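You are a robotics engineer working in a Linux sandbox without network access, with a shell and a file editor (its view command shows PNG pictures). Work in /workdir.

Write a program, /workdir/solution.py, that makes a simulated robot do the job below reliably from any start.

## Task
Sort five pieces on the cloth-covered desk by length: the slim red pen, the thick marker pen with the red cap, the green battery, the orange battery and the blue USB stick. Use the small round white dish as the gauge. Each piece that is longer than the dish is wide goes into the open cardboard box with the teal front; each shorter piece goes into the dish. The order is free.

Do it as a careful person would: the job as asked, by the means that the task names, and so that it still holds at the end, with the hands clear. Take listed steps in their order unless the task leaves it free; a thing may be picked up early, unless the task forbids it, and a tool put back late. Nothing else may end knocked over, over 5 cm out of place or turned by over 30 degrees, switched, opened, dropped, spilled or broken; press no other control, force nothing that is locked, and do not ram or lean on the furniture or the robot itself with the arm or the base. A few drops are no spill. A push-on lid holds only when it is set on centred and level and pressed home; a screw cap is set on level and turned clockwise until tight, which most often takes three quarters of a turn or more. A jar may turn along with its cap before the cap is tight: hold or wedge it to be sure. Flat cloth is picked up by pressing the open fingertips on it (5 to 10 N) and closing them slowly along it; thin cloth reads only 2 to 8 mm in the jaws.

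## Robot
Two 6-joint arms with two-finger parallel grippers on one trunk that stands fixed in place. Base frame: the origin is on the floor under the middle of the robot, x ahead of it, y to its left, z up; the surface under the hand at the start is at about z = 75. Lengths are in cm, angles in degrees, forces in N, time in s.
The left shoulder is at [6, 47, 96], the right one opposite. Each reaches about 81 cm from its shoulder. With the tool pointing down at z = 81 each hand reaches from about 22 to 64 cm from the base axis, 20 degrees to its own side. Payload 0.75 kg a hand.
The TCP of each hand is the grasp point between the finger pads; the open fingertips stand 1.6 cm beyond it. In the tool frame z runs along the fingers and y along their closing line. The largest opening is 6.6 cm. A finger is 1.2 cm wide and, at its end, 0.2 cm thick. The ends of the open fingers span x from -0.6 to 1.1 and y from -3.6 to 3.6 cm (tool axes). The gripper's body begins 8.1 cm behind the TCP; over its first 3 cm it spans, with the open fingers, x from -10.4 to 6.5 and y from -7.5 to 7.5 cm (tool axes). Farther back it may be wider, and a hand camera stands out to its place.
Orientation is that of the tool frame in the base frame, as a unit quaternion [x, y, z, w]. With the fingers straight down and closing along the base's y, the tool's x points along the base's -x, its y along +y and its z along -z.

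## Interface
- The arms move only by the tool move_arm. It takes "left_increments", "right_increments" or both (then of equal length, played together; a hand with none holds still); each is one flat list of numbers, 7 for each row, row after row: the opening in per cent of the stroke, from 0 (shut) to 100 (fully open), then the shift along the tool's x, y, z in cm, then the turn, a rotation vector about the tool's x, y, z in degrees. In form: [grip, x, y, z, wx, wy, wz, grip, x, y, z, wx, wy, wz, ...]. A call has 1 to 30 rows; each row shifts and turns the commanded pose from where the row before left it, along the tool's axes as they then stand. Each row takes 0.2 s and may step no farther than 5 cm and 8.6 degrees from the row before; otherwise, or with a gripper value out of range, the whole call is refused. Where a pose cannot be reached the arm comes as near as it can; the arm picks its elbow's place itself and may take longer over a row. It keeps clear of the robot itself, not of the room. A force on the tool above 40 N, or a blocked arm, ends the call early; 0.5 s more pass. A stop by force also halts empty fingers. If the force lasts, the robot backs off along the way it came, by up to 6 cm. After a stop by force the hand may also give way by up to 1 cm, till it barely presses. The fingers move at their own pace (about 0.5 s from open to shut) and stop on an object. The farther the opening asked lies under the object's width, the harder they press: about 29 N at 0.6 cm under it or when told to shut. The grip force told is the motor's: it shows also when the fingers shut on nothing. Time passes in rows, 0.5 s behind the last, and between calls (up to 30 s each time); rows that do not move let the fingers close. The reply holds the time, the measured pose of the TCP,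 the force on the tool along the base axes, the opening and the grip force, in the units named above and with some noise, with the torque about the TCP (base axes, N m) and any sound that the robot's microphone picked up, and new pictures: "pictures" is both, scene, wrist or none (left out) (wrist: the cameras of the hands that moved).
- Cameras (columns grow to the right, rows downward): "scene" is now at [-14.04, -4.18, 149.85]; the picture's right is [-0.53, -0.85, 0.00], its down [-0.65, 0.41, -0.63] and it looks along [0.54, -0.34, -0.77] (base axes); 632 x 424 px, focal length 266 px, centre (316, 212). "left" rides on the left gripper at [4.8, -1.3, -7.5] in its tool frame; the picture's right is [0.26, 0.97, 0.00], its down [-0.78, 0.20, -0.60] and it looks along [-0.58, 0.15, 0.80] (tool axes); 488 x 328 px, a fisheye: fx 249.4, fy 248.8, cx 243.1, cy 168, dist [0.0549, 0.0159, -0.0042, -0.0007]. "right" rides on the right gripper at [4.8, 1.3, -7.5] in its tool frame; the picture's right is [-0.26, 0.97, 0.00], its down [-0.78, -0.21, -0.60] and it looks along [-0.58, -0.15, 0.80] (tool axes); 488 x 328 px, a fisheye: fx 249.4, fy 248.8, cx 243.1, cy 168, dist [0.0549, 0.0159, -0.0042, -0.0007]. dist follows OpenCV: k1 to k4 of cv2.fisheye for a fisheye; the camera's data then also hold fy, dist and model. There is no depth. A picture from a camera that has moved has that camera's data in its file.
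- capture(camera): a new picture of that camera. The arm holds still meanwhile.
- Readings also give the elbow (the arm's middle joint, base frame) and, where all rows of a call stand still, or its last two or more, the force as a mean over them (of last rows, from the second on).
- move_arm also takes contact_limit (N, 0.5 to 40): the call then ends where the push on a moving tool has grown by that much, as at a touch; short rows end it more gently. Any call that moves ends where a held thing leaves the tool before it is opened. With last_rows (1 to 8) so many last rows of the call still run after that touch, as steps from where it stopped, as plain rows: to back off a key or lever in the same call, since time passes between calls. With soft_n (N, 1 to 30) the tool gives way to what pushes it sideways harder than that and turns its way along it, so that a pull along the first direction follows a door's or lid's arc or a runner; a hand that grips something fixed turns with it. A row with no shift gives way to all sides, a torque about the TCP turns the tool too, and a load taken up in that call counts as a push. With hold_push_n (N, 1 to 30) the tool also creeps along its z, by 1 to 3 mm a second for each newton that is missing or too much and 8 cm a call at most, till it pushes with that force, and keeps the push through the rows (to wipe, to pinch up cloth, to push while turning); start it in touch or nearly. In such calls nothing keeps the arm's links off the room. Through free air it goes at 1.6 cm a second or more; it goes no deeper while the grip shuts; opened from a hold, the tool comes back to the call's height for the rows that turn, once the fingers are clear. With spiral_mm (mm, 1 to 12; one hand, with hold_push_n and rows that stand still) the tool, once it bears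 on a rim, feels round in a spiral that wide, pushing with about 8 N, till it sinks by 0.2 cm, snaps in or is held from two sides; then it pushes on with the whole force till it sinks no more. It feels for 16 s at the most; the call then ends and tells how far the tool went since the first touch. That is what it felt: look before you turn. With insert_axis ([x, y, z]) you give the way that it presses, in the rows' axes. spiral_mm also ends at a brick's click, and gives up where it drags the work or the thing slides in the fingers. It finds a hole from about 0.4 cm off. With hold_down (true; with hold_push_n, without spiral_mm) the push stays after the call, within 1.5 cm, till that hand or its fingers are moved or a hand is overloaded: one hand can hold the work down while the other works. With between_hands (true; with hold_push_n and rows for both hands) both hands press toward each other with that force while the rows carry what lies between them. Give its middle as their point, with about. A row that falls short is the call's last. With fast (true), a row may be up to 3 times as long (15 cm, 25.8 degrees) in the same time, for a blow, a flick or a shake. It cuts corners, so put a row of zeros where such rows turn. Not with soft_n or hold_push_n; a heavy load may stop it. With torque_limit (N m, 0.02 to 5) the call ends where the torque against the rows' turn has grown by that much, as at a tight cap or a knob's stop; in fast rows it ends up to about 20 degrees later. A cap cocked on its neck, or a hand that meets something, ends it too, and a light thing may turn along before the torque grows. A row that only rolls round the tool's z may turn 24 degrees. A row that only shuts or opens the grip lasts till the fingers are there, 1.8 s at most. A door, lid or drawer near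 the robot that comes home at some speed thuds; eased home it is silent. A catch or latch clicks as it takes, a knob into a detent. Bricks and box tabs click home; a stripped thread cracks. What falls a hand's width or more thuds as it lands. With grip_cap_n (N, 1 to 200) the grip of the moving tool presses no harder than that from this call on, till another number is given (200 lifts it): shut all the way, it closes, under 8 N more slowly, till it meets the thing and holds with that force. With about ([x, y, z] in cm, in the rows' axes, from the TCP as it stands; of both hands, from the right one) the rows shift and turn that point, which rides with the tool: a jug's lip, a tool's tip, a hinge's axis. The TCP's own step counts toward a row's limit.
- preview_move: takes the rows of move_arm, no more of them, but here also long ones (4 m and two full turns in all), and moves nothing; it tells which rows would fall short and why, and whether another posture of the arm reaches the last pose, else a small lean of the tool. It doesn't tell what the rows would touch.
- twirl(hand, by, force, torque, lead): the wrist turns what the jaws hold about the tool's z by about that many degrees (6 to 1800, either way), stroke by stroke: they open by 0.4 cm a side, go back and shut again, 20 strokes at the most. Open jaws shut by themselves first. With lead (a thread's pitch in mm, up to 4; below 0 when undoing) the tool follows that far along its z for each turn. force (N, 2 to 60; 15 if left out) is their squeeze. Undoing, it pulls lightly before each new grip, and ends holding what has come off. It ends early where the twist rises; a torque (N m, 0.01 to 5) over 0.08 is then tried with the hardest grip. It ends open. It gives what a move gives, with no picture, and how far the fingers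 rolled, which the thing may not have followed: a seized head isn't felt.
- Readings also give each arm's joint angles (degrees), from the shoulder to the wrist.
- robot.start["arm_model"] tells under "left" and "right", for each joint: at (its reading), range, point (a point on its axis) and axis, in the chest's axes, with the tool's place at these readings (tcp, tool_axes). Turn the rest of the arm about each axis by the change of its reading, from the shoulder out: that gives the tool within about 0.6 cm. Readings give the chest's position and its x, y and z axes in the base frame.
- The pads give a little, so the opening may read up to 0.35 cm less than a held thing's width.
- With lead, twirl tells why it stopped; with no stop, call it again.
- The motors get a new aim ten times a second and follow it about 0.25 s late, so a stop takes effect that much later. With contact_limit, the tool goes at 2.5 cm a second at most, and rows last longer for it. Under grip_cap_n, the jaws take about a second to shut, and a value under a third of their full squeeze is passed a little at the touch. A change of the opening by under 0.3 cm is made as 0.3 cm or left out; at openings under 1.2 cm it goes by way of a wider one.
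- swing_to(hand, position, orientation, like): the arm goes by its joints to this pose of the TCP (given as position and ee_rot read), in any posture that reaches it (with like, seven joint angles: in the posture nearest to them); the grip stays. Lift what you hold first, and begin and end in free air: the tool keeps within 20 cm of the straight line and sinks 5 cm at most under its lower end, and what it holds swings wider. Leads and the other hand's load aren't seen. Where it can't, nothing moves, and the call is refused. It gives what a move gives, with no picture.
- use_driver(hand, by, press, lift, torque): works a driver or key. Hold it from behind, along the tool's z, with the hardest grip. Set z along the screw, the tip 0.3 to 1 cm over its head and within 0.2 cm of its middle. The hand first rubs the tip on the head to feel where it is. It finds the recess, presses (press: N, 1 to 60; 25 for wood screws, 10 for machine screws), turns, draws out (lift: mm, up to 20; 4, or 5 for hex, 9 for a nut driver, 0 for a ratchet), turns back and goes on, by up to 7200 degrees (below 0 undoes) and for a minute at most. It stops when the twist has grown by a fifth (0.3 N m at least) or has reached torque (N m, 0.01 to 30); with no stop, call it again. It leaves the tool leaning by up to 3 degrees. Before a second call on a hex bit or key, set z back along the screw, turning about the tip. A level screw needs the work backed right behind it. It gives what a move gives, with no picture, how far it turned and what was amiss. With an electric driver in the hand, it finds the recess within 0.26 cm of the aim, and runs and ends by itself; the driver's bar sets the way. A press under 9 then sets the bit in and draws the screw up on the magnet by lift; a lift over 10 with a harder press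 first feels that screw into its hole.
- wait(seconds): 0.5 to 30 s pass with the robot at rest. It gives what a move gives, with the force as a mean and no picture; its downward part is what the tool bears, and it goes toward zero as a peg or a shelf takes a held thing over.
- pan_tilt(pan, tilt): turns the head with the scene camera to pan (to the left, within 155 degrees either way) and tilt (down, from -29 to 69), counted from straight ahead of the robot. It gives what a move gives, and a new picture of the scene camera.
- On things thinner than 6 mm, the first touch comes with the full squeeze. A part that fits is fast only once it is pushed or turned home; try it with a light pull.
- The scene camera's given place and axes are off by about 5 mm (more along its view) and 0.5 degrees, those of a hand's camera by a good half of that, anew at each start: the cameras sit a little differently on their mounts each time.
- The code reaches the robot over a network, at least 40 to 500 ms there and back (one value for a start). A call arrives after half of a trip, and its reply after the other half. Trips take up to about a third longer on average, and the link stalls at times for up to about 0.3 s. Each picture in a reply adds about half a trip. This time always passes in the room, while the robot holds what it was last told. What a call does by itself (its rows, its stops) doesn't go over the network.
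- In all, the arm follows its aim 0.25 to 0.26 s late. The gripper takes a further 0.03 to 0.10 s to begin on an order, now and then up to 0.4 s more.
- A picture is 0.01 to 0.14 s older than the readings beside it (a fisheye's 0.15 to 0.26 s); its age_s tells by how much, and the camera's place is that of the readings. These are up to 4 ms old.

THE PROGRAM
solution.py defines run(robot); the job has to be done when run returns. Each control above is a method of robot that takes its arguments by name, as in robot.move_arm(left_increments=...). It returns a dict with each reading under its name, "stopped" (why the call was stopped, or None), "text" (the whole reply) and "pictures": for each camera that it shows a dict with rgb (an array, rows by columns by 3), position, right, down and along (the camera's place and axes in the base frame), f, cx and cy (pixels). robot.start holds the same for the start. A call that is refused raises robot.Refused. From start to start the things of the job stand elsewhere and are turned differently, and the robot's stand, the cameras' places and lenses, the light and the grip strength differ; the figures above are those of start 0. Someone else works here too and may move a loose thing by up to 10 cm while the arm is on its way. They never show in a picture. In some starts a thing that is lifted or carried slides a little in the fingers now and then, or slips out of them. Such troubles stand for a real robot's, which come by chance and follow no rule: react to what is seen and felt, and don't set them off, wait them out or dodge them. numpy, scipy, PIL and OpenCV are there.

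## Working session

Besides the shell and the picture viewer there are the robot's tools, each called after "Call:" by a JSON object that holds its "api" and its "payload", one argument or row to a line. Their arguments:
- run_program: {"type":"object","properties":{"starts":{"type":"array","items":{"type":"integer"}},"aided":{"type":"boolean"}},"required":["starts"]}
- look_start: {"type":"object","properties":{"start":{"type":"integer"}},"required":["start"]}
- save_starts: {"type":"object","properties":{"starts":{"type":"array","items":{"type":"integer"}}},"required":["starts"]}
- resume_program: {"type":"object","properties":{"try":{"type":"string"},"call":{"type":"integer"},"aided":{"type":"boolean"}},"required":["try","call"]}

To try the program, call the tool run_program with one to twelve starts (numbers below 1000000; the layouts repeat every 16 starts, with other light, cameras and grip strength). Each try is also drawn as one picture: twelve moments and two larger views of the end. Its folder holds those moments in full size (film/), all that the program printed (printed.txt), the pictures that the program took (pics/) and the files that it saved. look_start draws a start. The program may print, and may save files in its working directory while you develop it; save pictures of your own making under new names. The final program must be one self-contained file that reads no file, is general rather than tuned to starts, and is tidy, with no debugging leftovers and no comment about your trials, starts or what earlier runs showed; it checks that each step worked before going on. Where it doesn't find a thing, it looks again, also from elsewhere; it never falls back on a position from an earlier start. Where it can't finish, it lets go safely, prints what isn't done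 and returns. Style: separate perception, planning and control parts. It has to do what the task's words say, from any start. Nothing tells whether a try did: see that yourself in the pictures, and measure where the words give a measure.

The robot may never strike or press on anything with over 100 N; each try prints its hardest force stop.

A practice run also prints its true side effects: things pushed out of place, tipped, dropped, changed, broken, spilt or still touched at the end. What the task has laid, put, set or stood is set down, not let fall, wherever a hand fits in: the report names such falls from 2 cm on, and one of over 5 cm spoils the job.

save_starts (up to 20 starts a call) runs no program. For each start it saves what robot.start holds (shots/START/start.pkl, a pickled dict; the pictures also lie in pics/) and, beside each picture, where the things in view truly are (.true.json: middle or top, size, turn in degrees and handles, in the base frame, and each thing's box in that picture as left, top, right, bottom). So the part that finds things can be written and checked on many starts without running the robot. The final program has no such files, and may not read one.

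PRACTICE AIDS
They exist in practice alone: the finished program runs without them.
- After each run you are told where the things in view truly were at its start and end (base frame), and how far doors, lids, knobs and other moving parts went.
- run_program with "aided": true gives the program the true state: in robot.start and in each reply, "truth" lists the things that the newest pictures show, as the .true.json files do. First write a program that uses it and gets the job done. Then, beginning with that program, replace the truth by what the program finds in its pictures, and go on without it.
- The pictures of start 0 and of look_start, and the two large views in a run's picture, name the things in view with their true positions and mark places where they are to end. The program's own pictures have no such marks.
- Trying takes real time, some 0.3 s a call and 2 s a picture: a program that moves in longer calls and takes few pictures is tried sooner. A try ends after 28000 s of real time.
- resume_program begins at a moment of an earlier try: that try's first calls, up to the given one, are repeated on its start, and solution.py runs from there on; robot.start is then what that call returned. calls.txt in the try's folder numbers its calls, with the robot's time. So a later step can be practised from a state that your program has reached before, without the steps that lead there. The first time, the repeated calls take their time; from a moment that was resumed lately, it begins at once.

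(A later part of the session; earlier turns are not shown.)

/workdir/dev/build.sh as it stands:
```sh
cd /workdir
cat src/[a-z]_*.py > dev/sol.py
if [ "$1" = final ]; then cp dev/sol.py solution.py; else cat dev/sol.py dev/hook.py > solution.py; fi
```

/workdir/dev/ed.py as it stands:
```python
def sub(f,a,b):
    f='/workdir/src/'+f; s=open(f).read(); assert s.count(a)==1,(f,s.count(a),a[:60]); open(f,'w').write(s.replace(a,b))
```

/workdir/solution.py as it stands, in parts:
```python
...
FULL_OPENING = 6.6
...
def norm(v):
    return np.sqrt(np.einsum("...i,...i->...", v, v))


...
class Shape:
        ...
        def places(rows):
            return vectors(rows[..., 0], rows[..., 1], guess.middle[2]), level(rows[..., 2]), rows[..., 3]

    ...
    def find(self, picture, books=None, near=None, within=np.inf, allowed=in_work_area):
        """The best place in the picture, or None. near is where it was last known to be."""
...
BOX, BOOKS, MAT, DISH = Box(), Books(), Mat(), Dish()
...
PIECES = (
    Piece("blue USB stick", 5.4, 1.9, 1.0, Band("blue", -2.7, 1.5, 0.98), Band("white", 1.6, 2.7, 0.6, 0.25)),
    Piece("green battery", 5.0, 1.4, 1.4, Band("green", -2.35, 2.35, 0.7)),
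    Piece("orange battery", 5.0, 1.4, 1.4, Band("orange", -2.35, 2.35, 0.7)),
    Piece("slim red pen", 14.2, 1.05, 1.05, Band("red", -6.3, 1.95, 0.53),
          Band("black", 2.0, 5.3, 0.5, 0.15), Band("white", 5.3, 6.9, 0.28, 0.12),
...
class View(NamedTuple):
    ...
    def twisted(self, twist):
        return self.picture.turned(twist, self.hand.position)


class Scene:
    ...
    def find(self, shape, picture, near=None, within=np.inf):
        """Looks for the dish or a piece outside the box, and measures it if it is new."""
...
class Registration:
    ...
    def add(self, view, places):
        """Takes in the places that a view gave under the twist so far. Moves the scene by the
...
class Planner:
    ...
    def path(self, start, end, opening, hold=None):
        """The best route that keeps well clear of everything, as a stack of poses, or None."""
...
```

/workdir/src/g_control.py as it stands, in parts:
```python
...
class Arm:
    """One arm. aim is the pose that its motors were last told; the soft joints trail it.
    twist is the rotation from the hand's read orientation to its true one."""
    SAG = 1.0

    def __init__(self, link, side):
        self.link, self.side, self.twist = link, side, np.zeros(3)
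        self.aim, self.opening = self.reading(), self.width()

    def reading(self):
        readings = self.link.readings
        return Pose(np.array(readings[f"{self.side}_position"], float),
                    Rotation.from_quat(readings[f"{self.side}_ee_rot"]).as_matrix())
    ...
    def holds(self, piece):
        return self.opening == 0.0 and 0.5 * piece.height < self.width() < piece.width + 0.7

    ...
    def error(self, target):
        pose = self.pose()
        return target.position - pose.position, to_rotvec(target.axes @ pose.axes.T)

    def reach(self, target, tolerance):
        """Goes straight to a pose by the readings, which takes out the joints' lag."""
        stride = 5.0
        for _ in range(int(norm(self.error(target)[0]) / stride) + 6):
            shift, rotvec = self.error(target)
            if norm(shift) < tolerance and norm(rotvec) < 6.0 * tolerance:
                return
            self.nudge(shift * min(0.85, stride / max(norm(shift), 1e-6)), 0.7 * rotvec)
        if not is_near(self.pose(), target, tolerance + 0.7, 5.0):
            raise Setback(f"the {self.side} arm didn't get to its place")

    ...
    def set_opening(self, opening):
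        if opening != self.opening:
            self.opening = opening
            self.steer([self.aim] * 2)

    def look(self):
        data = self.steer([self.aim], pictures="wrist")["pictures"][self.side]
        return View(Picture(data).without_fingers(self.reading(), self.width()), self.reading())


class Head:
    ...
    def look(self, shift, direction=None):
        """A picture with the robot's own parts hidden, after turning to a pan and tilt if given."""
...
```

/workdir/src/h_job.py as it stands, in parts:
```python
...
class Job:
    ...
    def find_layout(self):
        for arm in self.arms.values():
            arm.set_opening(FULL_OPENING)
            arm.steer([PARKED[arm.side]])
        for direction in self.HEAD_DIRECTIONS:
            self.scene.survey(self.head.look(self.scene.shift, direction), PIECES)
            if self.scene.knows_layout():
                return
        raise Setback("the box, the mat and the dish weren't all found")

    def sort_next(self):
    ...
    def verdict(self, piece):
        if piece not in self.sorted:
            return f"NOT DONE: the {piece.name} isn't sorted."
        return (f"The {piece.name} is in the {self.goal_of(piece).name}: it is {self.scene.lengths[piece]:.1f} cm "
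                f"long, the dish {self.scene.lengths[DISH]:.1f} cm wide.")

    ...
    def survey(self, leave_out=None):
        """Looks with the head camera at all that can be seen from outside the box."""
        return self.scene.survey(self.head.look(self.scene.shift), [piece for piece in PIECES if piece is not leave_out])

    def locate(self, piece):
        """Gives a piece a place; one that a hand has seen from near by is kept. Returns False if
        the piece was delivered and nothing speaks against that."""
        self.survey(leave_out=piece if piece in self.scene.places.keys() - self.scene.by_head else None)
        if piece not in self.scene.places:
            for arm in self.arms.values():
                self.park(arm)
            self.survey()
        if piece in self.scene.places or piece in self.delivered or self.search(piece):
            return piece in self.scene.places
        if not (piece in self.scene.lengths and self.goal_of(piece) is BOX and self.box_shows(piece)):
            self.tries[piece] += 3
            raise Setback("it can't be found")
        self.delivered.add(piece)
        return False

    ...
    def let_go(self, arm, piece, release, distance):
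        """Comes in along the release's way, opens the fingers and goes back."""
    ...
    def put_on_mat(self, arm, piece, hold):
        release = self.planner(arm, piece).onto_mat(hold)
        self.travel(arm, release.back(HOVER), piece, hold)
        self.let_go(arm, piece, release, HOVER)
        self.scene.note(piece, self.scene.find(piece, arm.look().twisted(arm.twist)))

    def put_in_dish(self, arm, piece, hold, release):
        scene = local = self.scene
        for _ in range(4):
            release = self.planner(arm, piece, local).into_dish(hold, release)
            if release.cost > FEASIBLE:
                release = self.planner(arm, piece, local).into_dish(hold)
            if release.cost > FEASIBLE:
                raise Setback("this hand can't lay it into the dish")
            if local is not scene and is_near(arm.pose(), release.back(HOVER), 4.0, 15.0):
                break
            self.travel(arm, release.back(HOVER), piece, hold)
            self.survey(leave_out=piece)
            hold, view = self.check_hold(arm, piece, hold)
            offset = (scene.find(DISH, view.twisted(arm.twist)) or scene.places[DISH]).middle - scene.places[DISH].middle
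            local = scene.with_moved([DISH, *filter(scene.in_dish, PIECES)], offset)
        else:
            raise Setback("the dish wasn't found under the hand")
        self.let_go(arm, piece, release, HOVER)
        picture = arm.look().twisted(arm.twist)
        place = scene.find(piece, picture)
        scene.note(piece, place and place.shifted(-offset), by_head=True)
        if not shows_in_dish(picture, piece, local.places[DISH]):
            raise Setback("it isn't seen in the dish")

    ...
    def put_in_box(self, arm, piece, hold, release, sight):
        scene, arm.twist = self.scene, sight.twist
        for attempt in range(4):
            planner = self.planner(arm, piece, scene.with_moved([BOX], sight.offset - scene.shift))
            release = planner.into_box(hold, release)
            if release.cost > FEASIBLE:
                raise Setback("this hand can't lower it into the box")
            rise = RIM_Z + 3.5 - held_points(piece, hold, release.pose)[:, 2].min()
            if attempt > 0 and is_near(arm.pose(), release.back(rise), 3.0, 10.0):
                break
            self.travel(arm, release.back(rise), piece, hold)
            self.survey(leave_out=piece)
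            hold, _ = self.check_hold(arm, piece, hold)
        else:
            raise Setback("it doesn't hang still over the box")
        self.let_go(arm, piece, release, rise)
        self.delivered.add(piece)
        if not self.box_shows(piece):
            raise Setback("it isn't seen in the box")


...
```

```bash
cd /workdir; cat > /tmp/e.py <<'E'
import sys; sys.path.insert(0,'dev')
from ed import sub
sub('h_job.py','''        for arm in self.arms.values():
            try:
                if arm.holds(piece):
                    self.put_on_mat(arm, piece, self.held)
            except Setback as setback:
                print(f"{piece.name}: {setback}.")
            arm.set_opening(FULL_OPENING)
''','''        for arm in self.arms.values():
            for _ in range(3):
                try:
                    if arm.holds(piece):
                        self.put_on_mat(arm, piece, self.held)
                except Setback as setback:
                    print(f"{piece.name}: {setback}.")
            arm.set_opening(FULL_OPENING)
''')
sub('h_job.py','''        return self.scene.survey(self.head.look(self.scene.shift), [piece for piece in PIECES if piece is not leave_out])
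''','''        pieces = [piece for piece in PIECES if piece is not leave_out]
        return self.scene.survey(self.head.look(self.scene.shift), pieces)
''')
sub('h_job.py','''            offset = (scene.find(DISH, view.twisted(arm.twist)) or scene.places[DISH]).middle - scene.places[DISH].middle
''','''            dish = scene.find(DISH, view.twisted(arm.twist)) or scene.places[DISH]
            offset = dish.middle - scene.places[DISH].middle
''')
sub('h_job.py','''        self.let_go(arm, piece, release, rise)
        self.delivered.add(piece)
''','''        self.let_go(arm, piece, release, rise)
''')
sub('h_job.py','''            self.tries[piece] += 3
''','''            self.tries[piece] += self.TRIES // 2
''')
sub('h_job.py','''f"NOT DONE: the {piece.name} isn't sorted."''','''f"NOT DONE: the {piece.name} wasn't seen where it belongs."''')
sub('h_job.py','''        """Gives a piece a place; one that a hand has seen from near by is kept. Returns False if
        the piece was delivered and nothing speaks against that."""''','''        """Gives a piece a place; one that a hand has seen from near by is kept. Returns False if
        the piece was seen at its goal and nothing speaks against its being there still."""''')
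sub('g_control.py','''    SAG = 1.0
''','''    SAG, STRIDE = 1.0, 5.0
''')
sub('g_control.py','''        stride = 5.0
        for _ in range(int(norm(self.error(target)[0]) / stride) + 6):''','''        for _ in range(int(norm(self.error(target)[0]) / self.STRIDE) + 6):''')
sub('g_control.py','min(0.85, stride / max','min(0.85, self.STRIDE / max')
E
python /tmp/e.py; sh dev/build.sh; awk 'length>120{print FILENAME": "FNR": "length}' src/*.py; python -c "import ast;ast.parse(open('solution.py').read())"
```

```text
(no output)
```

Call:
{"api": "run_program", "payload": {
  "starts": [142,143,144,145,146,147,150,153,160,161]
}}

```text
start 142: the program ran to its end; ended at 422 s after 263 calls; force stops 0; side effects: none; picture: runs/013_start142/film.png
truly, at the start (base frame, cm): pen middle [30.6, 8.9, 75.8], turned 158.0 degrees; software box middle [40.7, -11.1, 86.8], turned -90.0 degrees; marker pen middle [25.5, -7.0, 75.9], turned -90.0 degrees; rechargeable battery middle [45.0, 19.0, 76.0], turned -90.0 degrees; trinket dish middle [56.2, 11.4, 76.2], turned 172.0 degrees; rechargeable battery middle [43.3, 7.3, 76.0], turned 39.0 degrees; usb stick middle [37.0, 17.5, 75.8], turned 0.0 degrees; software box lid middle [46.5, -11.2, 94.2], turned to 170.0 degrees (shut 0.0, open 170.0); handbook cover middle [41.1, -12.0, 79.9], turned to -0.0 degrees (shut 0.0, open 175.0); handbook middle [41.0, -12.0, 78.7], turned -91.0 degrees; course book middle [41.0, -12.1, 76.2], turned -91.0 degrees; mouse mat middle [36.3, 13.2, 75.1], turned -90.0 degrees; keypad enter key middle [39.5, 34.7, 75.9], slid to -0.0 (shut 0.0, open 0.2); keypad dot key middle [38.4, 36.5, 75.9], slid to -0.0 (shut 0.0, open 0.2); keypad plus key middle [42.3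, 34.8, 76.2], slid to -0.0 (shut 0.0, open 0.2); keypad three key middle [40.3, 36.6, 76.0], slid to -0.0 (shut 0.0, open 0.2)
truly, at the end (base frame, cm): pen middle [40.8, -11.2, 83.1], turned -86.0 degrees; software box middle [40.7, -11.1, 86.8], turned -90.0 degrees; marker pen middle [40.8, -6.9, 86.9], turned 136.0 degrees; rechargeable battery middle [55.2, 10.5, 76.5], turned -67.0 degrees; trinket dish middle [56.2, 11.4, 76.2], turned 172.0 degrees; rechargeable battery middle [56.4, 13.9, 77.1], turned 1.0 degrees; usb stick middle [56.9, 11.3, 76.5], turned 24.0 degrees; second ctrl key middle [37.7, 50.0, 75.9], slid to -0.0 (shut 0.0, open 0.2); second shift key middle [39.6, 50.6, 76.0], slid to -0.0 (shut 0.0, open 0.2); menu key middle [37.6, 53.1, 75.9], slid to -0.0 (shut 0.0, open 0.2); enter key middle [41.5, 50.2, 76.2], slid to -0.0 (shut 0.0, open 0.2); headphone plug middle [52.0, -44.5, 79.3], turned -90.0 degrees; keypad zero key middle [38.3, 39.3, 75.9], slid to -0.0 (shut 0.0, open 0.2); keypad one key middle [40.1, 40.4, 76.0], slid to -0.0 (shut 0.0, open 0.2); keypad four key middle [42.0, 40.5, 76.2], slid to -0.0 (shut 0.0, open 0.2); keypad two key middle [40.2, 38.5, 76.0], slid to -0.0 (shut 0.0, open 0.2)
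truly, parts that move: software box lid turns from 0 (shut) to 170 (open) degrees: 170 at the start, 170 to 170 on the way, 170 at the end; handbook cover turns from 0 (shut) to 175 (open) degrees: -0 at the start, -0 to -0 on the way, -0 at the end; keypad enter key slides from 0 (shut) to 2 (open) mm: -0 at the start, -0 to -0 on the way, -0 at the end; keypad dot key slides from 0 (shut) to 2 (open) mm: -0 at the start, -0 to -0 on the way, -0 at the end; keypad plus key slides from 0 (shut) to 2 (open) mm: -0 at the start, -0 to -0 on the way, -0 at the end; keypad three key slides from 0 (shut) to 2 (open) mm: -0 at the start, -0 to -0 on the way, -0 at the end; left key slides from 0 (shut) to 2 (open) mm: -0 at the start, -0 to -0 on the way, -0 at the end; down key slides from 0 (shut) to 2 (open) mm: -0 at the start, -0 to -0 on the way, -0 at the end
thick marker pen: the right arm was stopped: stopped in row 3 (right hand): the held thing left the tool; the commanded pose is now the measured one.
The blue USB stick is in the dish: it is 5.0 cm long, the dish 9.7 cm wide.
The green battery is in the dish: it is 4.8 cm long, the dish 9.7 cm wide.
The orange battery is in the dish: it is 5.0 cm long, the dish 9.7 cm wide.
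The slim red pen is in the box: it is 13.8 cm long, the dish 9.7 cm wide.
The thick marker pen is in the box: it is 13.3 cm long, the dish 9.7 cm wide.

start 143: the program ran to its end; ended at 327 s after 230 calls; force stops 0; side effects: none; picture: runs/013_start143/film.png
truly, at the start (base frame, cm): pen middle [26.6, 7.5, 75.8], turned -74.0 degrees; software box middle [35.7, -16.1, 86.8], turned -90.0 degrees; marker pen middle [20.5, -12.0, 75.9], turned -90.0 degrees; rechargeable battery middle [40.0, 14.0, 76.0], turned -90.0 degrees; trinket dish middle [50.0, 5.0, 76.2], turned -90.0 degrees; rechargeable battery middle [35.5, 0.1, 76.0], turned -96.0 degrees; usb stick middle [32.0, 12.5, 75.8], turned 0.0 degrees; software box lid middle [41.5, -16.2, 94.2], turned to 170.0 degrees (shut 0.0, open 170.0); handbook cover middle [36.1, -17.0, 79.9], turned to -0.0 degrees (shut 0.0, open 175.0); handbook middle [36.0, -17.0, 78.7], turned -91.0 degrees; course book cover middle [36.0, -17.1, 77.5], turned to -0.0 degrees (shut 0.0, open 175.0); course book middle [36.0, -17.1, 76.2], turned -91.0 degrees; mouse mat middle [31.3, 8.2, 75.1], turned -90.0 degrees; keypad enter key middle [34.5, 29.7, 75.9], slid to -0.0 (shut 0.0, open 0.2); keypad plus key middle [37.3, 29.8, 76.2], slid to -0.0 (shut 0.0, open 0.2); keypad minus key middle [39.2, 29.9, 76.4], slid to -0.0 (shut 0.0, open 0.2)
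truly, at the end (base frame, cm): pen middle [37.0, -16.1, 82.7], turned 79.0 degrees; software box middle [35.7, -16.1, 86.8], turned -90.0 degrees; marker pen middle [35.7, -16.1, 82.9], turned 95.0 degrees; rechargeable battery middle [48.7, 4.4, 76.5], turned -62.0 degrees; trinket dish middle [50.1, 5.0, 76.2], turned -90.0 degrees; rechargeable battery middle [47.9, 3.2, 77.2], turned 121.0 degrees; usb stick middle [50.5, 4.5, 76.3], turned -153.0 degrees; headphone plug middle [47.0, -49.5, 79.3], turned -90.0 degrees; software box lid middle [41.5, -16.2, 94.2], turned to 170.0 degrees (shut 0.0, open 170.0); menu key middle [32.6, 48.1, 75.9], slid to -0.0 (shut 0.0, open 0.2); second shift key middle [34.6, 45.6, 76.0], slid to -0.0 (shut 0.0, open 0.2); second ctrl key middle [32.7, 45.0, 75.9], slid to -0.0 (shut 0.0, open 0.2); enter key middle [36.5, 45.2, 76.2], slid to -0.0 (shut 0.0, open 0.2); computer keyboard middle [36.9, 49.4, 75.8], turned -87.0 degrees; space bar middle [32.0, 57.9, 75.9], slid to -0.0 (shut 0.0, open 0.2); mic fader middle [46.7, -62.8, 80.2], slid to 0.0 (shut 0.0, open 6.0)
truly, parts that move: software box lid turns from 0 (shut) to 170 (open) degrees: 170 at the start, 170 to 170 on the way, 170 at the end; handbook cover turns from 0 (shut) to 175 (open) degrees: -0 at the start, -0 to -0 on the way, -0 at the end; course book cover turns from 0 (shut) to 175 (open) degrees: -0 at the start, -0 to -0 on the way, -0 at the end; keypad enter key slides from 0 (shut) to 2 (open) mm: -0 at the start, -0 to -0 on the way, -0 at the end; keypad plus key slides from 0 (shut) to 2 (open) mm: -0 at the start, -0 to -0 on the way, -0 at the end; keypad minus key slides from 0 (shut) to 2 (open) mm: -0 at the start, -0 to -0 on the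 way, -0 at the end; slash key slides from 0 (shut) to 2 (open) mm: -0 at the start, -0 to -0 on the way, -0 at the end; menu key slides from 0 (shut) to 2 (open) mm: -0 at the start, -0 to -0 on the way, -0 at the end
The blue USB stick is in the dish: it is 5.3 cm long, the dish 10.9 cm wide.
The green battery is in the dish: it is 4.8 cm long, the dish 10.9 cm wide.
The orange battery is in the dish: it is 4.3 cm long, the dish 10.9 cm wide.
The slim red pen is in the box: it is 13.7 cm long, the dish 10.9 cm wide.
The thick marker pen is in the box: it is 12.6 cm long, the dish 10.9 cm wide.

start 144: the program ran to its end; ended at 293 s after 215 calls; force stops 0; side effects: none; picture: runs/013_start144/film.png
truly, at the start (base frame, cm): pen middle [25.0, -0.6, 75.8], turned -55.0 degrees; software box middle [35.7, -26.1, 86.8], turned -90.0 degrees; marker pen middle [22.8, -22.9, 75.9], turned 94.0 degrees; rechargeable battery middle [40.0, 4.0, 76.0], turned -90.0 degrees; trinket dish middle [50.0, -5.0, 76.2], turned -90.0 degrees; rechargeable battery middle [35.7, -10.7, 76.0], turned 177.0 degrees; usb stick middle [32.0, 2.5, 75.8], turned 0.0 degrees; software box lid middle [41.5, -26.2, 94.2], turned to 170.0 degrees (shut 0.0, open 170.0); handbook cover middle [36.1, -27.0, 79.9], turned to -0.0 degrees (shut 0.0, open 175.0); handbook middle [36.0, -27.0, 78.7], turned -91.0 degrees; course book middle [36.0, -27.1, 76.2], turned -91.0 degrees; mouse mat middle [31.3, -1.8, 75.1], turned -90.0 degrees; keypad enter key middle [34.5, 19.7, 75.9], slid to -0.0 (shut 0.0, open 0.2); keypad plus key middle [37.3, 19.8, 76.2], slid to -0.0 (shut 0.0, open 0.2); keypad dot key middle [33.4, 21.5, 75.9], slid to -0.0 (shut 0.0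, open 0.2); keypad minus key middle [39.2, 19.9, 76.4], slid to -0.0 (shut 0.0, open 0.2)
truly, at the end (base frame, cm): pen middle [36.9, -26.1, 82.6], turned 77.0 degrees; software box middle [35.7, -26.1, 86.8], turned -90.0 degrees; marker pen middle [35.3, -26.2, 82.7], turned 78.0 degrees; rechargeable battery middle [48.4, -4.2, 76.5], turned -118.0 degrees; trinket dish middle [50.0, -5.0, 76.2], turned -90.0 degrees; rechargeable battery middle [51.2, -6.0, 76.5], turned -118.0 degrees; usb stick middle [50.2, -4.4, 76.3], turned -28.0 degrees; software box lid middle [41.5, -26.2, 94.2], turned to 170.0 degrees (shut 0.0, open 170.0); n key middle [34.0, 46.2, 76.0], slid to -0.0 (shut 0.0, open 0.2); b key middle [33.9, 48.1, 76.0], slid to -0.0 (shut 0.0, open 0.2); space bar middle [32.0, 47.9, 75.9], slid to -0.0 (shut 0.0, open 0.2); h key middle [35.8, 47.2, 76.2], slid to -0.0 (shut 0.0, open 0.2); m key middle [34.1, 44.3, 76.0], slid to -0.0 (shut 0.0, open 0.2); v key middle [33.8, 49.9, 76.0], slid to -0.0 (shut 0.0, open 0.2); j key middle [35.9, 45.3, 76.2], slid to -0.0 (shut 0.0, open 0.2); g key middle [35.7, 49.1, 76.2], slid to -0.0 (shut 0.0, open 0.2)
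truly, parts that move: software box lid turns from 0 (shut) to 170 (open) degrees: 170 at the start, 170 to 170 on the way, 170 at the end; handbook cover turns from 0 (shut) to 175 (open) degrees: -0 at the start, -0 to -0 on the way, -0 at the end; keypad enter key slides from 0 (shut) to 2 (open) mm: -0 at the start, -0 to -0 on the way, -0 at the end; keypad plus key slides from 0 (shut) to 2 (open) mm: -0 at the start, -0 to -0 on the way, -0 at the end; keypad dot key slides from 0 (shut) to 2 (open) mm: -0 at the start, -0 to -0 on the way, -0 at the end; keypad minus key slides from 0 (shut) to 2 (open) mm: -0 at the start, -0 to -0 on the way, -0 at the end; n key slides from 0 (shut) to 2 (open) mm: -0 at the start, -0 to -0 on the way, -0 at the end; b key slides from 0 (shut) to 2 (open) mm: -0 at the start, -0 to -0 on the way, -0 at the end
The blue USB stick is in the dish: it is 5.7 cm long, the dish 10.9 cm wide.
The green battery is in the dish: it is 5.0 cm long, the dish 10.9 cm wide.
The orange battery is in the dish: it is 4.3 cm long, the dish 10.9 cm wide.
The slim red pen is in the box: it is 12.2 cm long, the dish 10.9 cm wide.
The thick marker pen is in the box: it is 13.2 cm long, the dish 10.9 cm wide.

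start 145: the program ran to its end; ended at 291 s after 222 calls; force stops 0; side effects: none; picture: runs/013_start145/film.png
truly, at the start (base frame, cm): pen middle [29.2, 13.0, 75.8], turned -124.0 degrees; software box middle [40.7, -11.1, 86.8], turned -90.0 degrees; marker pen middle [24.3, -8.1, 75.9], turned 91.0 degrees; rechargeable battery middle [45.0, 19.0, 76.0], turned -90.0 degrees; trinket dish middle [55.0, 10.0, 76.2], turned -90.0 degrees; rechargeable battery middle [42.1, 9.6, 76.0], turned -69.0 degrees; usb stick middle [37.0, 17.5, 75.8], turned 0.0 degrees; software box lid middle [46.5, -11.2, 94.2], turned to 170.0 degrees (shut 0.0, open 170.0); handbook cover middle [41.1, -12.0, 79.9], turned to -0.0 degrees (shut 0.0, open 175.0); handbook middle [41.0, -12.0, 78.7], turned -91.0 degrees; course book middle [41.0, -12.1, 76.2], turned -91.0 degrees; mouse mat middle [36.3, 13.2, 75.1], turned -90.0 degrees
truly, at the end (base frame, cm): pen middle [41.9, -11.1, 82.8], turned 100.0 degrees; software box middle [40.7, -11.1, 86.8], turned -90.0 degrees; marker pen middle [40.2, -11.1, 82.8], turned -100.0 degrees; rechargeable battery middle [55.6, 11.9, 77.1], turned -5.0 degrees; trinket dish middle [55.0, 10.0, 76.2], turned -90.0 degrees; rechargeable battery middle [53.4, 9.2, 76.5], turned -64.0 degrees; usb stick middle [55.2, 9.5, 76.3], turned 23.0 degrees; second ctrl key middle [37.7, 50.0, 75.9], slid to -0.0 (shut 0.0, open 0.2); second shift key middle [39.6, 50.6, 76.0], slid to -0.0 (shut 0.0, open 0.2); menu key middle [37.5, 53.1, 75.9], slid to -0.0 (shut 0.0, open 0.2); enter key middle [41.5, 50.2, 76.2], slid to -0.0 (shut 0.0, open 0.2); headphone plug middle [52.0, -44.5, 79.3], turned -90.0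 degrees; keypad zero key middle [38.3, 39.3, 75.9], slid to -0.0 (shut 0.0, open 0.2); mic fader middle [51.7, -57.8, 80.2], slid to 0.0 (shut 0.0, open 6.0); computer keyboard middle [41.9, 54.4, 75.8], turned -87.0 degrees; keypad six key middle [42.2, 36.7, 76.2], slid to -0.0 (shut 0.0, open 0.2)
truly, parts that move: software box lid turns from 0 (shut) to 170 (open) degrees: 170 at the start, 170 to 170 on the way, 170 at the end; handbook cover turns from 0 (shut) to 175 (open) degrees: -0 at the start, -0 to -0 on the way, -0 at the end; left key slides from 0 (shut) to 2 (open) mm: -0 at the start, -0 to -0 on the way, -0 at the end; second ctrl key slides from 0 (shut) to 2 (open) mm: -0 at the start, -0 to -0 on the way, -0 at the end; down key slides from 0 (shut) to 2 (open) mm: -0 at the start, -0 to -0 on the way, -0 at the end; right key slides from 0 (shut) to 2 (open) mm: -0 at the start, -0 to -0 on the way, -0 at the end; up key slides from 0 (shut) to 2 (open) mm: -0 at the start, -0 to -0 on the way, -0 at the end; second shift key slides from 0 (shut) to 2 (open) mm: -0 at the start, -0 to -0 on the way, -0 at the end
The blue USB stick is in the dish: it is 5.4 cm long, the dish 9.8 cm wide.
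The green battery is in the dish: it is 4.9 cm long, the dish 9.8 cm wide.
The orange battery is in the dish: it is 4.4 cm long, the dish 9.8 cm wide.
The slim red pen is in the box: it is 13.6 cm long, the dish 9.8 cm wide.
The thick marker pen is in the box: it is 13.2 cm long, the dish 9.8 cm wide.

start 146: the program ran to its end; ended at 499 s after 325 calls; force stops 0; side effects: none; picture: runs/013_start146/film.png
truly, at the start (base frame, cm): pen middle [34.8, 9.8, 75.8], turned 12.0 degrees; software box middle [45.7, -11.1, 86.8], turned -90.0 degrees; marker pen middle [30.5, -7.0, 75.9], turned -90.0 degrees; rechargeable battery middle [50.0, 19.0, 76.0], turned -90.0 degrees; trinket dish middle [60.0, 10.0, 76.2], turned -90.0 degrees; rechargeable battery middle [47.8, 8.1, 76.0], turned 154.0 degrees; usb stick middle [42.0, 17.5, 75.8], turned 0.0 degrees; software box lid middle [51.5, -11.2, 94.2], turned to 170.0 degrees (shut 0.0, open 170.0); handbook cover middle [46.1, -12.0, 79.9], turned to -0.0 degrees (shut 0.0, open 175.0); handbook middle [46.0, -12.0, 78.7], turned -91.0 degrees; mouse mat middle [41.3, 13.2, 75.1], turned -90.0 degrees; course book cover middle [46.0, -12.1, 77.5], turned to -0.0 degrees (shut 0.0, open 175.0); course book middle [46.0, -12.1, 76.2], turned -91.0 degrees; keypad enter key middle [44.5, 34.7, 75.9], slid to -0.0 (shut 0.0, open 0.2); keypad dot key middle [43.4, 36.5, 75.9], slid to -0.0 (shut 0.0, open 0.2); keypad plus key middle [47.3, 34.8, 76.2], slid to -0.0 (shut 0.0, open 0.2)
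truly, at the end (base frame, cm): pen middle [46.5, -11.1, 82.5], turned -76.0 degrees; software box middle [45.6, -11.1, 86.8], turned -91.0 degrees; marker pen middle [43.9, -11.1, 83.5], turned 89.0 degrees; rechargeable battery middle [60.7, 11.5, 76.5], turned -19.0 degrees; trinket dish middle [60.0, 10.0, 76.2], turned -90.0 degrees; rechargeable battery middle [58.7, 8.4, 76.7], turned 139.0 degrees; usb stick middle [60.3, 9.4, 76.3], turned 54.0 degrees; left key middle [42.9, 46.7, 75.9], slid to -0.0 (shut 0.0, open 0.2); second ctrl key middle [42.7, 50.0, 75.9], slid to -0.0 (shut 0.0, open 0.2); down key middle [43.0, 44.8, 75.9], slid to -0.0 (shut 0.0, open 0.2); menu key middle [42.5, 53.1, 75.9], slid to -0.0 (shut 0.0, open 0.2); right key middle [43.1, 42.9, 75.9], slid to -0.0 (shut 0.0, open 0.2); second shift key middle [44.6, 50.6, 76.0], slid to -0.0 (shut 0.0, open 0.2); up key middle [44.9, 44.9, 76.0], slid to -0.0 (shut 0.0, open 0.2); keypad zero key middle [43.3, 39.3, 75.9], slid to -0.0 (shut 0.0, open 0.2); enter key middle [46.5, 50.2, 76.2], slid to -0.0 (shut 0.0, open 0.2)
truly, parts that move: software box lid turns from 0 (shut) to 170 (open) degrees: 170 at the start, 170 to 170 on the way, 170 at the end; handbook cover turns from 0 (shut) to 175 (open) degrees: -0 at the start, -0 to -0 on the way, -0 at the end; course book cover turns from 0 (shut) to 175 (open) degrees: -0 at the start, -0 to -0 on the way, -0 at the end; keypad enter key slides from 0 (shut) to 2 (open) mm: -0 at the start, -0 to -0 on the way, -0 at the end; keypad dot key slides from 0 (shut) to 2 (open) mm: -0 at the start, -0 to -0 on the way, -0 at the end; keypad plus key slides from 0 (shut) to 2 (open) mm: -0 at the start, -0 to -0 on the way, -0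 at the end; left key slides from 0 (shut) to 2 (open) mm: -0 at the start, -0 to -0 on the way, -0 at the end; second ctrl key slides from 0 (shut) to 2 (open) mm: -0 at the start, -0 to -0 on the way, -0 at the end
blue USB stick: it lies elsewhere than was thought.
slim red pen: the left arm was stopped: stopped in row 3 (left hand): the held thing left the tool; the commanded pose is now the measured one.
slim red pen: the left arm was stopped: stopped in row 3 (left hand): the held thing left the tool; the commanded pose is now the measured one.
thick marker pen: the right arm was stopped: stopped in row 1 (right hand): the held thing left the tool; the commanded pose is now the measured one.
The blue USB stick is in the dish: it is 5.6 cm long, the dish 11.0 cm wide.
The green battery is in the dish: it is 5.0 cm long, the dish 11.0 cm wide.
The orange battery is in the dish: it is 5.4 cm long, the dish 11.0 cm wide.
The slim red pen is in the box: it is 15.7 cm long, the dish 11.0 cm wide.
The thick marker pen is in the box: it is 13.5 cm long, the dish 11.0 cm wide.

start 147: the program ran to its end; ended at 330 s after 235 calls; force stops 0; side effects: none; picture: runs/013_start147/film.png
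truly, at the start (base frame, cm): pen middle [32.3, 9.0, 75.8], turned -97.0 degrees; software box middle [40.7, -16.1, 86.8], turned -90.0 degrees; marker pen middle [25.5, -12.0, 75.9], turned -90.0 degrees; rechargeable battery middle [45.0, 14.0, 76.0], turned -90.0 degrees; trinket dish middle [56.9, 5.6, 76.2], turned 93.0 degrees; rechargeable battery middle [46.2, 3.4, 76.0], turned 52.0 degrees; usb stick middle [37.0, 12.5, 75.8], turned 0.0 degrees; software box lid middle [46.5, -16.2, 94.2], turned to 170.0 degrees (shut 0.0, open 170.0); handbook cover middle [41.1, -17.0, 79.9], turned to -0.0 degrees (shut 0.0, open 175.0); handbook middle [41.0, -17.0, 78.7], turned -91.0 degrees; mouse mat middle [36.3, 8.2, 75.1], turned -90.0 degrees; course book middle [41.0, -17.1, 76.2], turned -91.0 degrees; keypad enter key middle [39.5, 29.7, 75.9], slid to -0.0 (shut 0.0, open 0.2); keypad dot key middle [38.4, 31.5, 75.9], slid to -0.0 (shut 0.0, open 0.2); keypad plus key middle [42.3, 29.8, 76.2], slid to -0.0 (shut 0.0, open 0.2); keypad three key middle [40.3, 31.6, 76.0], slid to -0.0 (shut 0.0, open 0.2)
truly, at the end (base frame, cm): pen middle [41.5, -16.1, 82.5], turned 104.0 degrees; software box middle [40.7, -16.1, 86.8], turned -90.0 degrees; marker pen middle [40.5, -10.7, 87.0], turned -8.0 degrees; rechargeable battery middle [58.2, 7.0, 76.5], turned -43.0 degrees; trinket dish middle [56.9, 5.6, 76.2], turned 93.0 degrees; rechargeable battery middle [56.0, 4.6, 76.5], turned 135.0 degrees; usb stick middle [57.5, 5.4, 76.3], turned 46.0 degrees; software box lid middle [46.5, -16.2, 94.2], turned to 170.0 degrees (shut 0.0, open 170.0); menu key middle [37.6, 48.1, 75.9], slid to -0.0 (shut 0.0, open 0.2); second ctrl key middle [37.7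, 45.0, 75.9], slid to -0.0 (shut 0.0, open 0.2); second alt key middle [37.4, 50.7, 75.9], slid to -0.0 (shut 0.0, open 0.2); second shift key middle [39.6, 45.6, 76.0], slid to -0.0 (shut 0.0, open 0.2); headphone plug middle [52.0, -49.5, 79.3], turned -90.0 degrees; enter key middle [41.5, 45.2, 76.2], slid to -0.0 (shut 0.0, open 0.2); space bar middle [37.0, 57.9, 75.9], slid to -0.0 (shut 0.0, open 0.2); backspace key middle [45.2, 45.2, 76.5], slid to -0.0 (shut 0.0, open 0.2)
truly, parts that move: software box lid turns from 0 (shut) to 170 (open) degrees: 170 at the start, 170 to 170 on the way, 170 at the end; handbook cover turns from 0 (shut) to 175 (open) degrees: -0 at the start, -0 to -0 on the way, -0 at the end; keypad enter key slides from 0 (shut) to 2 (open) mm: -0 at the start, -0 to -0 on the way, -0 at the end; keypad dot key slides from 0 (shut) to 2 (open) mm: -0 at the start, -0 to -0 on the way, -0 at the end; keypad plus key slides from 0 (shut) to 2 (open) mm: -0 at the start, -0 to -0 on the way, -0 at the end; keypad three key slides from 0 (shut) to 2 (open) mm: -0 at the start, -0 to -0 on the way, -0 at the end; menu key slides from 0 (shut) to 2 (open) mm: -0 at the start, -0 to -0 on the way, -0 at the end; second ctrl key slides from 0 (shut) to 2 (open) mm: -0 at the start, -0 to -0 on the way, -0 at the end
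blue USB stick: it lies elsewhere than was thought.
The blue USB stick is in the dish: it is 5.6 cm long, the dish 10.9 cm wide.
The green battery is in the dish: it is 5.2 cm long, the dish 10.9 cm wide.
The orange battery is in the dish: it is 4.9 cm long, the dish 10.9 cm wide.
The slim red pen is in the box: it is 13.7 cm long, the dish 10.9 cm wide.
The thick marker pen is in the box: it is 13.5 cm long, the dish 10.9 cm wide.

start 150: the program ran to its end; ended at 355 s after 216 calls; force stops 0; side effects: none; picture: runs/013_start150/film.png
truly, at the start (base frame, cm): pen middle [34.5, -7.9, 75.8], turned -8.0 degrees; software box middle [45.7, -26.1, 86.8], turned -90.0 degrees; marker pen middle [29.1, -20.5, 75.9], turned 94.0 degrees; rechargeable battery middle [50.0, 4.0, 76.0], turned -90.0 degrees; trinket dish middle [60.0, -5.0, 76.2], turned -90.0 degrees; rechargeable battery middle [50.7, -3.5, 76.0], turned 43.0 degrees; usb stick middle [42.0, 2.5, 75.8], turned 0.0 degrees; software box lid middle [51.5, -26.2, 94.2], turned to 170.0 degrees (shut 0.0, open 170.0); space bar middle [42.0, 47.9, 75.9], slid to -0.0 (shut 0.0, open 0.2); b key middle [43.9, 48.0, 76.0], slid to -0.0 (shut 0.0, open 0.2); n key middle [44.0, 46.2, 76.0], slid to -0.0 (shut 0.0, open 0.2); v key middle [43.8, 49.9, 76.0], slid to -0.0 (shut 0.0, open 0.2); h key middle [45.8, 47.2, 76.2], slid to -0.0 (shut 0.0, open 0.2); m key middle [44.1, 44.3, 76.0], slid to -0.0 (shut 0.0, open 0.2); g key middle [45.7, 49.1, 76.2], slid to -0.0 (shut 0.0, open 0.2); j key middle [45.9, 45.3, 76.2], slid to -0.0 (shut 0.0, open 0.2)
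truly, at the end (base frame, cm): pen middle [45.9, -26.2, 83.1], turned -91.0 degrees; software box middle [45.7, -26.2, 86.8], turned -90.0 degrees; rechargeable battery middle [59.3, -3.7, 76.5], turned -157.0 degrees; trinket dish middle [60.0, -5.0, 76.2], turned -90.0 degrees; rechargeable battery middle [60.5, -6.8, 76.6], turned 21.0 degrees; usb stick middle [60.4, -5.0, 76.3], turned -68.0 degrees; software box lid middle [51.5, -26.2, 94.2], turned to 170.0 degrees (shut 0.0, open 170.0); space bar middle [42.0, 47.9, 75.9], slid to -0.0 (shut 0.0, open 0.2); b key middle [43.9, 48.0, 76.0], slid to -0.0 (shut 0.0, open 0.2); n key middle [44.0, 46.2, 76.0], slid to -0.0 (shut 0.0, open 0.2); v key middle [43.8, 49.9, 76.0], slid to -0.0 (shut 0.0, open 0.2); m key middle [44.1, 44.3, 76.0], slid to -0.0 (shut 0.0, open 0.2); c key middle [43.7, 51.8, 76.0], slid to -0.0 (shut 0.0, open 0.2); second alt key middle [42.4, 40.7, 75.9], slid to -0.0 (shut 0.0, open 0.2); alt key middle [41.6, 55.2, 75.9], slid to -0.0 (shut 0.0, open 0.2); comma key middle [44.2, 42.4, 76.0], slid to -0.0 (shut 0.0, open 0.2)
truly, parts that move: software box lid turns from 0 (shut) to 170 (open) degrees: 170 at the start, 170 to 170 on the way, 170 at the end; space bar slides from 0 (shut) to 2 (open) mm: -0 at the start, -0 to -0 on the way, -0 at the end; b key slides from 0 (shut) to 2 (open) mm: -0 at the start, -0 to -0 on the way, -0 at the end; n key slides from 0 (shut) to 2 (open) mm: -0 at the start, -0 to -0 on the way, -0 at the end; v key slides from 0 (shut) to 2 (open) mm: -0 at the start, -0 to -0 on the way, -0 at the end; h key slides from 0 (shut) to 2 (open) mm: -0 at the start, -0 to -0 on the way, -0 at the end; m key slides from 0 (shut) to 2 (open)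 mm: -0 at the start, -0 to -0 on the way, -0 at the end; g key slides from 0 (shut) to 2 (open) mm: -0 at the start, -0 to -0 on the way, -0 at the end
The blue USB stick is in the dish: it is 5.5 cm long, the dish 11.0 cm wide.
The green battery is in the dish: it is 5.1 cm long, the dish 11.0 cm wide.
The orange battery is in the dish: it is 4.7 cm long, the dish 11.0 cm wide.
The slim red pen is in the box: it is 14.1 cm long, the dish 11.0 cm wide.
The thick marker pen is in the box: it is 13.5 cm long, the dish 11.0 cm wide.

start 153: the program ran to its end; ended at 313 s after 236 calls; force stops 0; side effects: none; picture: runs/013_start153/film.png
truly, at the start (base frame, cm): pen middle [41.6, 9.6, 75.8], turned -157.0 degrees; software box middle [50.7, -11.1, 86.8], turned -90.0 degrees; marker pen middle [36.4, -4.5, 75.9], turned -107.0 degrees; rechargeable battery middle [55.0, 19.0, 76.0], turned -90.0 degrees; trinket dish middle [65.0, 10.0, 76.2], turned -90.0 degrees; rechargeable battery middle [52.0, 7.8, 76.0], turned 70.0 degrees; usb stick middle [47.0, 17.5, 75.8], turned 0.0 degrees; software box lid middle [56.5, -11.2, 94.2], turned to 170.0 degrees (shut 0.0, open 170.0); handbook cover middle [51.1, -12.0, 79.9], turned to -0.0 degrees (shut 0.0, open 175.0); handbook middle [51.0, -12.0, 78.7], turned -91.0 degrees; course book middle [51.0, -12.1, 76.2], turned -91.0 degrees; mouse mat middle [46.3, 13.2, 75.1], turned -90.0 degrees
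truly, at the end (base frame, cm): pen middle [51.4, -11.2, 82.4], turned -76.0 degrees; software box middle [50.7, -11.1, 86.8], turned -90.0 degrees; marker pen middle [49.8, -11.1, 83.0], turned 96.0 degrees; rechargeable battery middle [64.7, 9.1, 76.5], turned -28.0 degrees; trinket dish middle [65.0, 10.0, 76.2], turned -90.0 degrees; rechargeable battery middle [64.3, 7.7, 76.8], turned 155.0 degrees; usb stick middle [65.3, 10.7, 76.3], turned 61.0 degrees; left key middle [47.9, 46.7, 75.9], slid to -0.0 (shut 0.0, open 0.2); second ctrl key middle [47.7, 50.0, 75.9], slid to -0.0 (shut 0.0, open 0.2); down key middle [48.0, 44.8, 75.9], slid to -0.0 (shut 0.0, open 0.2); manual middle [36.7, -65.0, 75.8], turned -90.0 degrees; right key middle [48.1, 42.9, 75.9], slid to -0.0 (shut 0.0, open 0.2)
truly, parts that move: software box lid turns from 0 (shut) to 170 (open) degrees: 170 at the start, 170 to 170 on the way, 170 at the end; handbook cover turns from 0 (shut) to 175 (open) degrees: -0 at the start, -0 to -0 on the way, -0 at the end; left key slides from 0 (shut) to 2 (open) mm: -0 at the start, -0 to -0 on the way, -0 at the end; second ctrl key slides from 0 (shut) to 2 (open) mm: -0 at the start, -0 to -0 on the way, -0 at the end; down key slides from 0 (shut) to 2 (open) mm: -0 at the start, -0 to -0 on the way, -0 at the end; right key slides from 0 (shut) to 2 (open) mm: -0 at the start, -0 to -0 on the way, -0 at the end; menu key slides from 0 (shut) to 2 (open) mm: -0 at the start, -0 to -0 on the way, -0 at the end; second alt key slides from 0 (shut) to 2 (open) mm: -0 at the start, -0 to -0 on the way, -0 at the end
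The blue USB stick is in the dish: it is 6.1 cm long, the dish 10.0 cm wide.
The green battery is in the dish: it is 5.1 cm long, the dish 10.0 cm wide.
The orange battery is in the dish: it is 4.7 cm long, the dish 10.0 cm wide.
The slim red pen is in the box: it is 14.1 cm long, the dish 10.0 cm wide.
The thick marker pen is in the box: it is 13.4 cm long, the dish 10.0 cm wide.

start 160: the program ran to its end; ended at 391 s after 244 calls; force stops 0; side effects: none; picture: runs/013_start160/film.png
truly, at the start (base frame, cm): pen middle [25.0, -0.6, 75.8], turned -55.0 degrees; software box middle [35.7, -26.1, 86.8], turned -90.0 degrees; marker pen middle [22.8, -22.9, 75.9], turned 94.0 degrees; rechargeable battery middle [40.0, 4.0, 76.0], turned -90.0 degrees; trinket dish middle [50.0, -5.0, 76.2], turned -90.0 degrees; rechargeable battery middle [35.7, -10.7, 76.0], turned 177.0 degrees; usb stick middle [32.0, 2.5, 75.8], turned 0.0 degrees; software box lid middle [41.5, -26.2, 94.2], turned to 170.0 degrees (shut 0.0, open 170.0); handbook cover middle [36.1, -27.0, 79.9], turned to -0.0 degrees (shut 0.0, open 175.0); handbook middle [36.0, -27.0, 78.7], turned -91.0 degrees; function seven key middle [41.2, 46.1, 76.7], slid to -0.0 (shut 0.0, open 0.2); function six key middle [41.1, 48.0, 76.7], slid to -0.0 (shut 0.0, open 0.2); function eight key middle [41.3, 44.2, 76.7], slid to -0.0 (shut 0.0, open 0.2); seven key middle [39.6, 46.9, 76.5], slid to -0.0 (shut 0.0, open 0.2); function five key middle [41.0, 49.8, 76.7], slid to -0.0 (shut 0.0, open 0.2); eight key middle [39.7, 45.1, 76.5], slid to -0.0 (shut 0.0, open 0.2)
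truly, at the end (base frame, cm): pen middle [37.0, -26.1, 82.7], turned 78.0 degrees; software box middle [35.7, -26.1, 86.8], turned -90.0 degrees; rechargeable battery middle [48.5, -4.2, 76.5], turned -118.0 degrees; trinket dish middle [50.0, -5.0, 76.2], turned -90.0 degrees; rechargeable battery middle [51.8, -5.6, 76.5], turned -109.0 degrees; usb stick middle [50.3, -4.6, 76.3], turned -24.0 degrees; software box lid middle [41.5, -26.2, 94.2], turned to 170.0 degrees (shut 0.0, open 170.0); n key middle [34.0, 46.2, 76.0], slid to -0.0 (shut 0.0, open 0.2); b key middle [33.9, 48.1, 76.0], slid to -0.0 (shut 0.0, open 0.2); space bar middle [32.0, 47.9, 75.9], slid to -0.0 (shut 0.0, open 0.2); h key middle [35.8, 47.2, 76.2], slid to -0.0 (shut 0.0, open 0.2); m key middle [34.1, 44.3, 76.0], slid to -0.0 (shut 0.0, open 0.2); j key middle [35.9, 45.3, 76.2], slid to -0.0 (shut 0.0, open 0.2); v key middle [33.8, 49.9, 76.0], slid to -0.0 (shut 0.0, open 0.2); g key middle [35.7, 49.1, 76.2], slid to -0.0 (shut 0.0, open 0.2); k key middle [36.0, 43.4, 76.2], slid to -0.0 (shut 0.0, open 0.2)
truly, parts that move: software box lid turns from 0 (shut) to 170 (open) degrees: 170 at the start, 170 to 170 on the way, 170 at the end; handbook cover turns from 0 (shut) to 175 (open) degrees: -0 at the start, -0 to -0 on the way, -0 at the end; function seven key slides from 0 (shut) to 2 (open) mm: -0 at the start, -0 to -0 on the way, -0 at the end; function six key slides from 0 (shut) to 2 (open) mm: -0 at the start, -0 to -0 on the way, -0 at the end; function eight key slides from 0 (shut) to 2 (open) mm: -0 at the start, -0 to -0 on the way, -0 at the end; seven key slides from 0 (shut) to 2 (open) mm: -0 at the start, -0 to -0 on the way, -0 at the end; function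 five key slides from 0 (shut) to 2 (open) mm: -0 at the start, -0 to -0 on the way, -0 at the end; eight key slides from 0 (shut) to 2 (open) mm: -0 at the start, -0 to -0 on the way, -0 at the end
thick marker pen: the right arm was stopped: stopped in row 3 (right hand): the held thing left the tool; the commanded pose is now the measured one.
The blue USB stick is in the dish: it is 5.3 cm long, the dish 10.5 cm wide.
The green battery is in the dish: it is 4.8 cm long, the dish 10.5 cm wide.
The orange battery is in the dish: it is 4.9 cm long, the dish 10.5 cm wide.
The slim red pen is in the box: it is 13.2 cm long, the dish 10.5 cm wide.
The thick marker pen is in the box: it is 13.2 cm long, the dish 10.5 cm wide.

start 161: the program ran to its end; ended at 307 s after 221 calls; force stops 0; side effects: none; picture: runs/013_start161/film.png
truly, at the start (base frame, cm): pen middle [29.2, 13.0, 75.8], turned -124.0 degrees; software box middle [40.7, -11.1, 86.8], turned -90.0 degrees; marker pen middle [24.3, -8.1, 75.9], turned 91.0 degrees; rechargeable battery middle [45.0, 19.0, 76.0], turned -90.0 degrees; trinket dish middle [55.0, 10.0, 76.2], turned -90.0 degrees; rechargeable battery middle [42.1, 9.6, 76.0], turned -69.0 degrees; usb stick middle [37.0, 17.5, 75.8], turned 0.0 degrees; keypad enter key middle [39.5, 34.7, 75.9], slid to -0.0 (shut 0.0, open 0.2); keypad dot key middle [38.4, 36.5, 75.9], slid to -0.0 (shut 0.0, open 0.2); keypad plus key middle [42.3, 34.8, 76.2], slid to -0.0 (shut 0.0, open 0.2); keypad three key middle [40.3, 36.6, 76.0], slid to -0.0 (shut 0.0, open 0.2); keypad minus key middle [44.2, 34.9, 76.4], slid to -0.0 (shut 0.0, open 0.2); keypad six key middle [42.2, 36.7, 76.2], slid to -0.0 (shut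 0.0, open 0.2); keypad two key middle [40.2, 38.5, 76.0], slid to -0.0 (shut 0.0, open 0.2); keypad zero key middle [38.3, 39.3, 75.9], slid to -0.0 (shut 0.0, open 0.2); keypad nine key middle [44.1, 36.8, 76.4], slid to -0.0 (shut 0.0, open 0.2)
truly, at the end (base frame, cm): pen middle [41.8, -11.1, 82.7], turned 101.0 degrees; software box middle [40.7, -11.1, 86.8], turned -90.0 degrees; marker pen middle [40.1, -11.1, 82.8], turned -101.0 degrees; rechargeable battery middle [54.0, 9.4, 76.5], turned -61.0 degrees; trinket dish middle [55.1, 10.0, 76.2], turned -90.0 degrees; rechargeable battery middle [53.0, 8.5, 77.0], turned -59.0 degrees; usb stick middle [55.5, 10.1, 76.3], turned 29.0 degrees; second ctrl key middle [37.7, 50.0, 75.9], slid to -0.0 (shut 0.0, open 0.2); second shift key middle [39.6, 50.6, 76.0], slid to -0.0 (shut 0.0, open 0.2); menu key middle [37.5, 53.1, 75.9], slid to -0.0 (shut 0.0, open 0.2); headphone plug middle [52.0, -44.5, 79.3], turned -90.0 degrees; enter key middle [41.5, 50.2, 76.2], slid to -0.0 (shut 0.0, open 0.2); second alt key middle [37.4, 55.7, 75.9], slid to -0.0 (shut 0.0, open 0.2); keypad zero key middle [38.3, 39.3, 75.9], slid to -0.0 (shut 0.0, open 0.2); backspace key middle [45.2, 50.2, 76.5], slid to -0.0 (shut 0.0, open 0.2); mic fader middle [51.7, -57.8, 80.2], slid to 0.0 (shut 0.0, open 6.0)
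truly, parts that move: keypad enter key slides from 0 (shut) to 2 (open) mm: -0 at the start, -0 to -0 on the way, -0 at the end; keypad dot key slides from 0 (shut) to 2 (open) mm: -0 at the start, -0 to -0 on the way, -0 at the end; keypad plus key slides from 0 (shut) to 2 (open) mm: -0 at the start, -0 to -0 on the way, -0 at the end; keypad three key slides from 0 (shut) to 2 (open) mm: -0 at the start, -0 to -0 on the way, -0 at the end; keypad minus key slides from 0 (shut) to 2 (open) mm: -0 at the start, -0 to -0 on the way, -0 at the end; keypad six key slides from 0 (shut) to 2 (open) mm: -0 at the start, -0 to -0 on the way, -0 at the end; keypad two key slides from 0 (shut) to 2 (open) mm: -0 at the start, -0 to -0 on the way, -0 at the end; keypad zero key slides from 0 (shut) to 2 (open) mm: -0 at the start, -0 to -0 on the way, -0 at the end
The blue USB stick is in the dish: it is 5.4 cm long, the dish 11.0 cm wide.
The green battery is in the dish: it is 5.2 cm long, the dish 11.0 cm wide.
The orange battery is in the dish: it is 4.7 cm long, the dish 11.0 cm wide.
The slim red pen is in the box: it is 13.5 cm long, the dish 11.0 cm wide.
The thick marker pen is in the box: it is 13.4 cm long, the dish 11.0 cm wide.
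```

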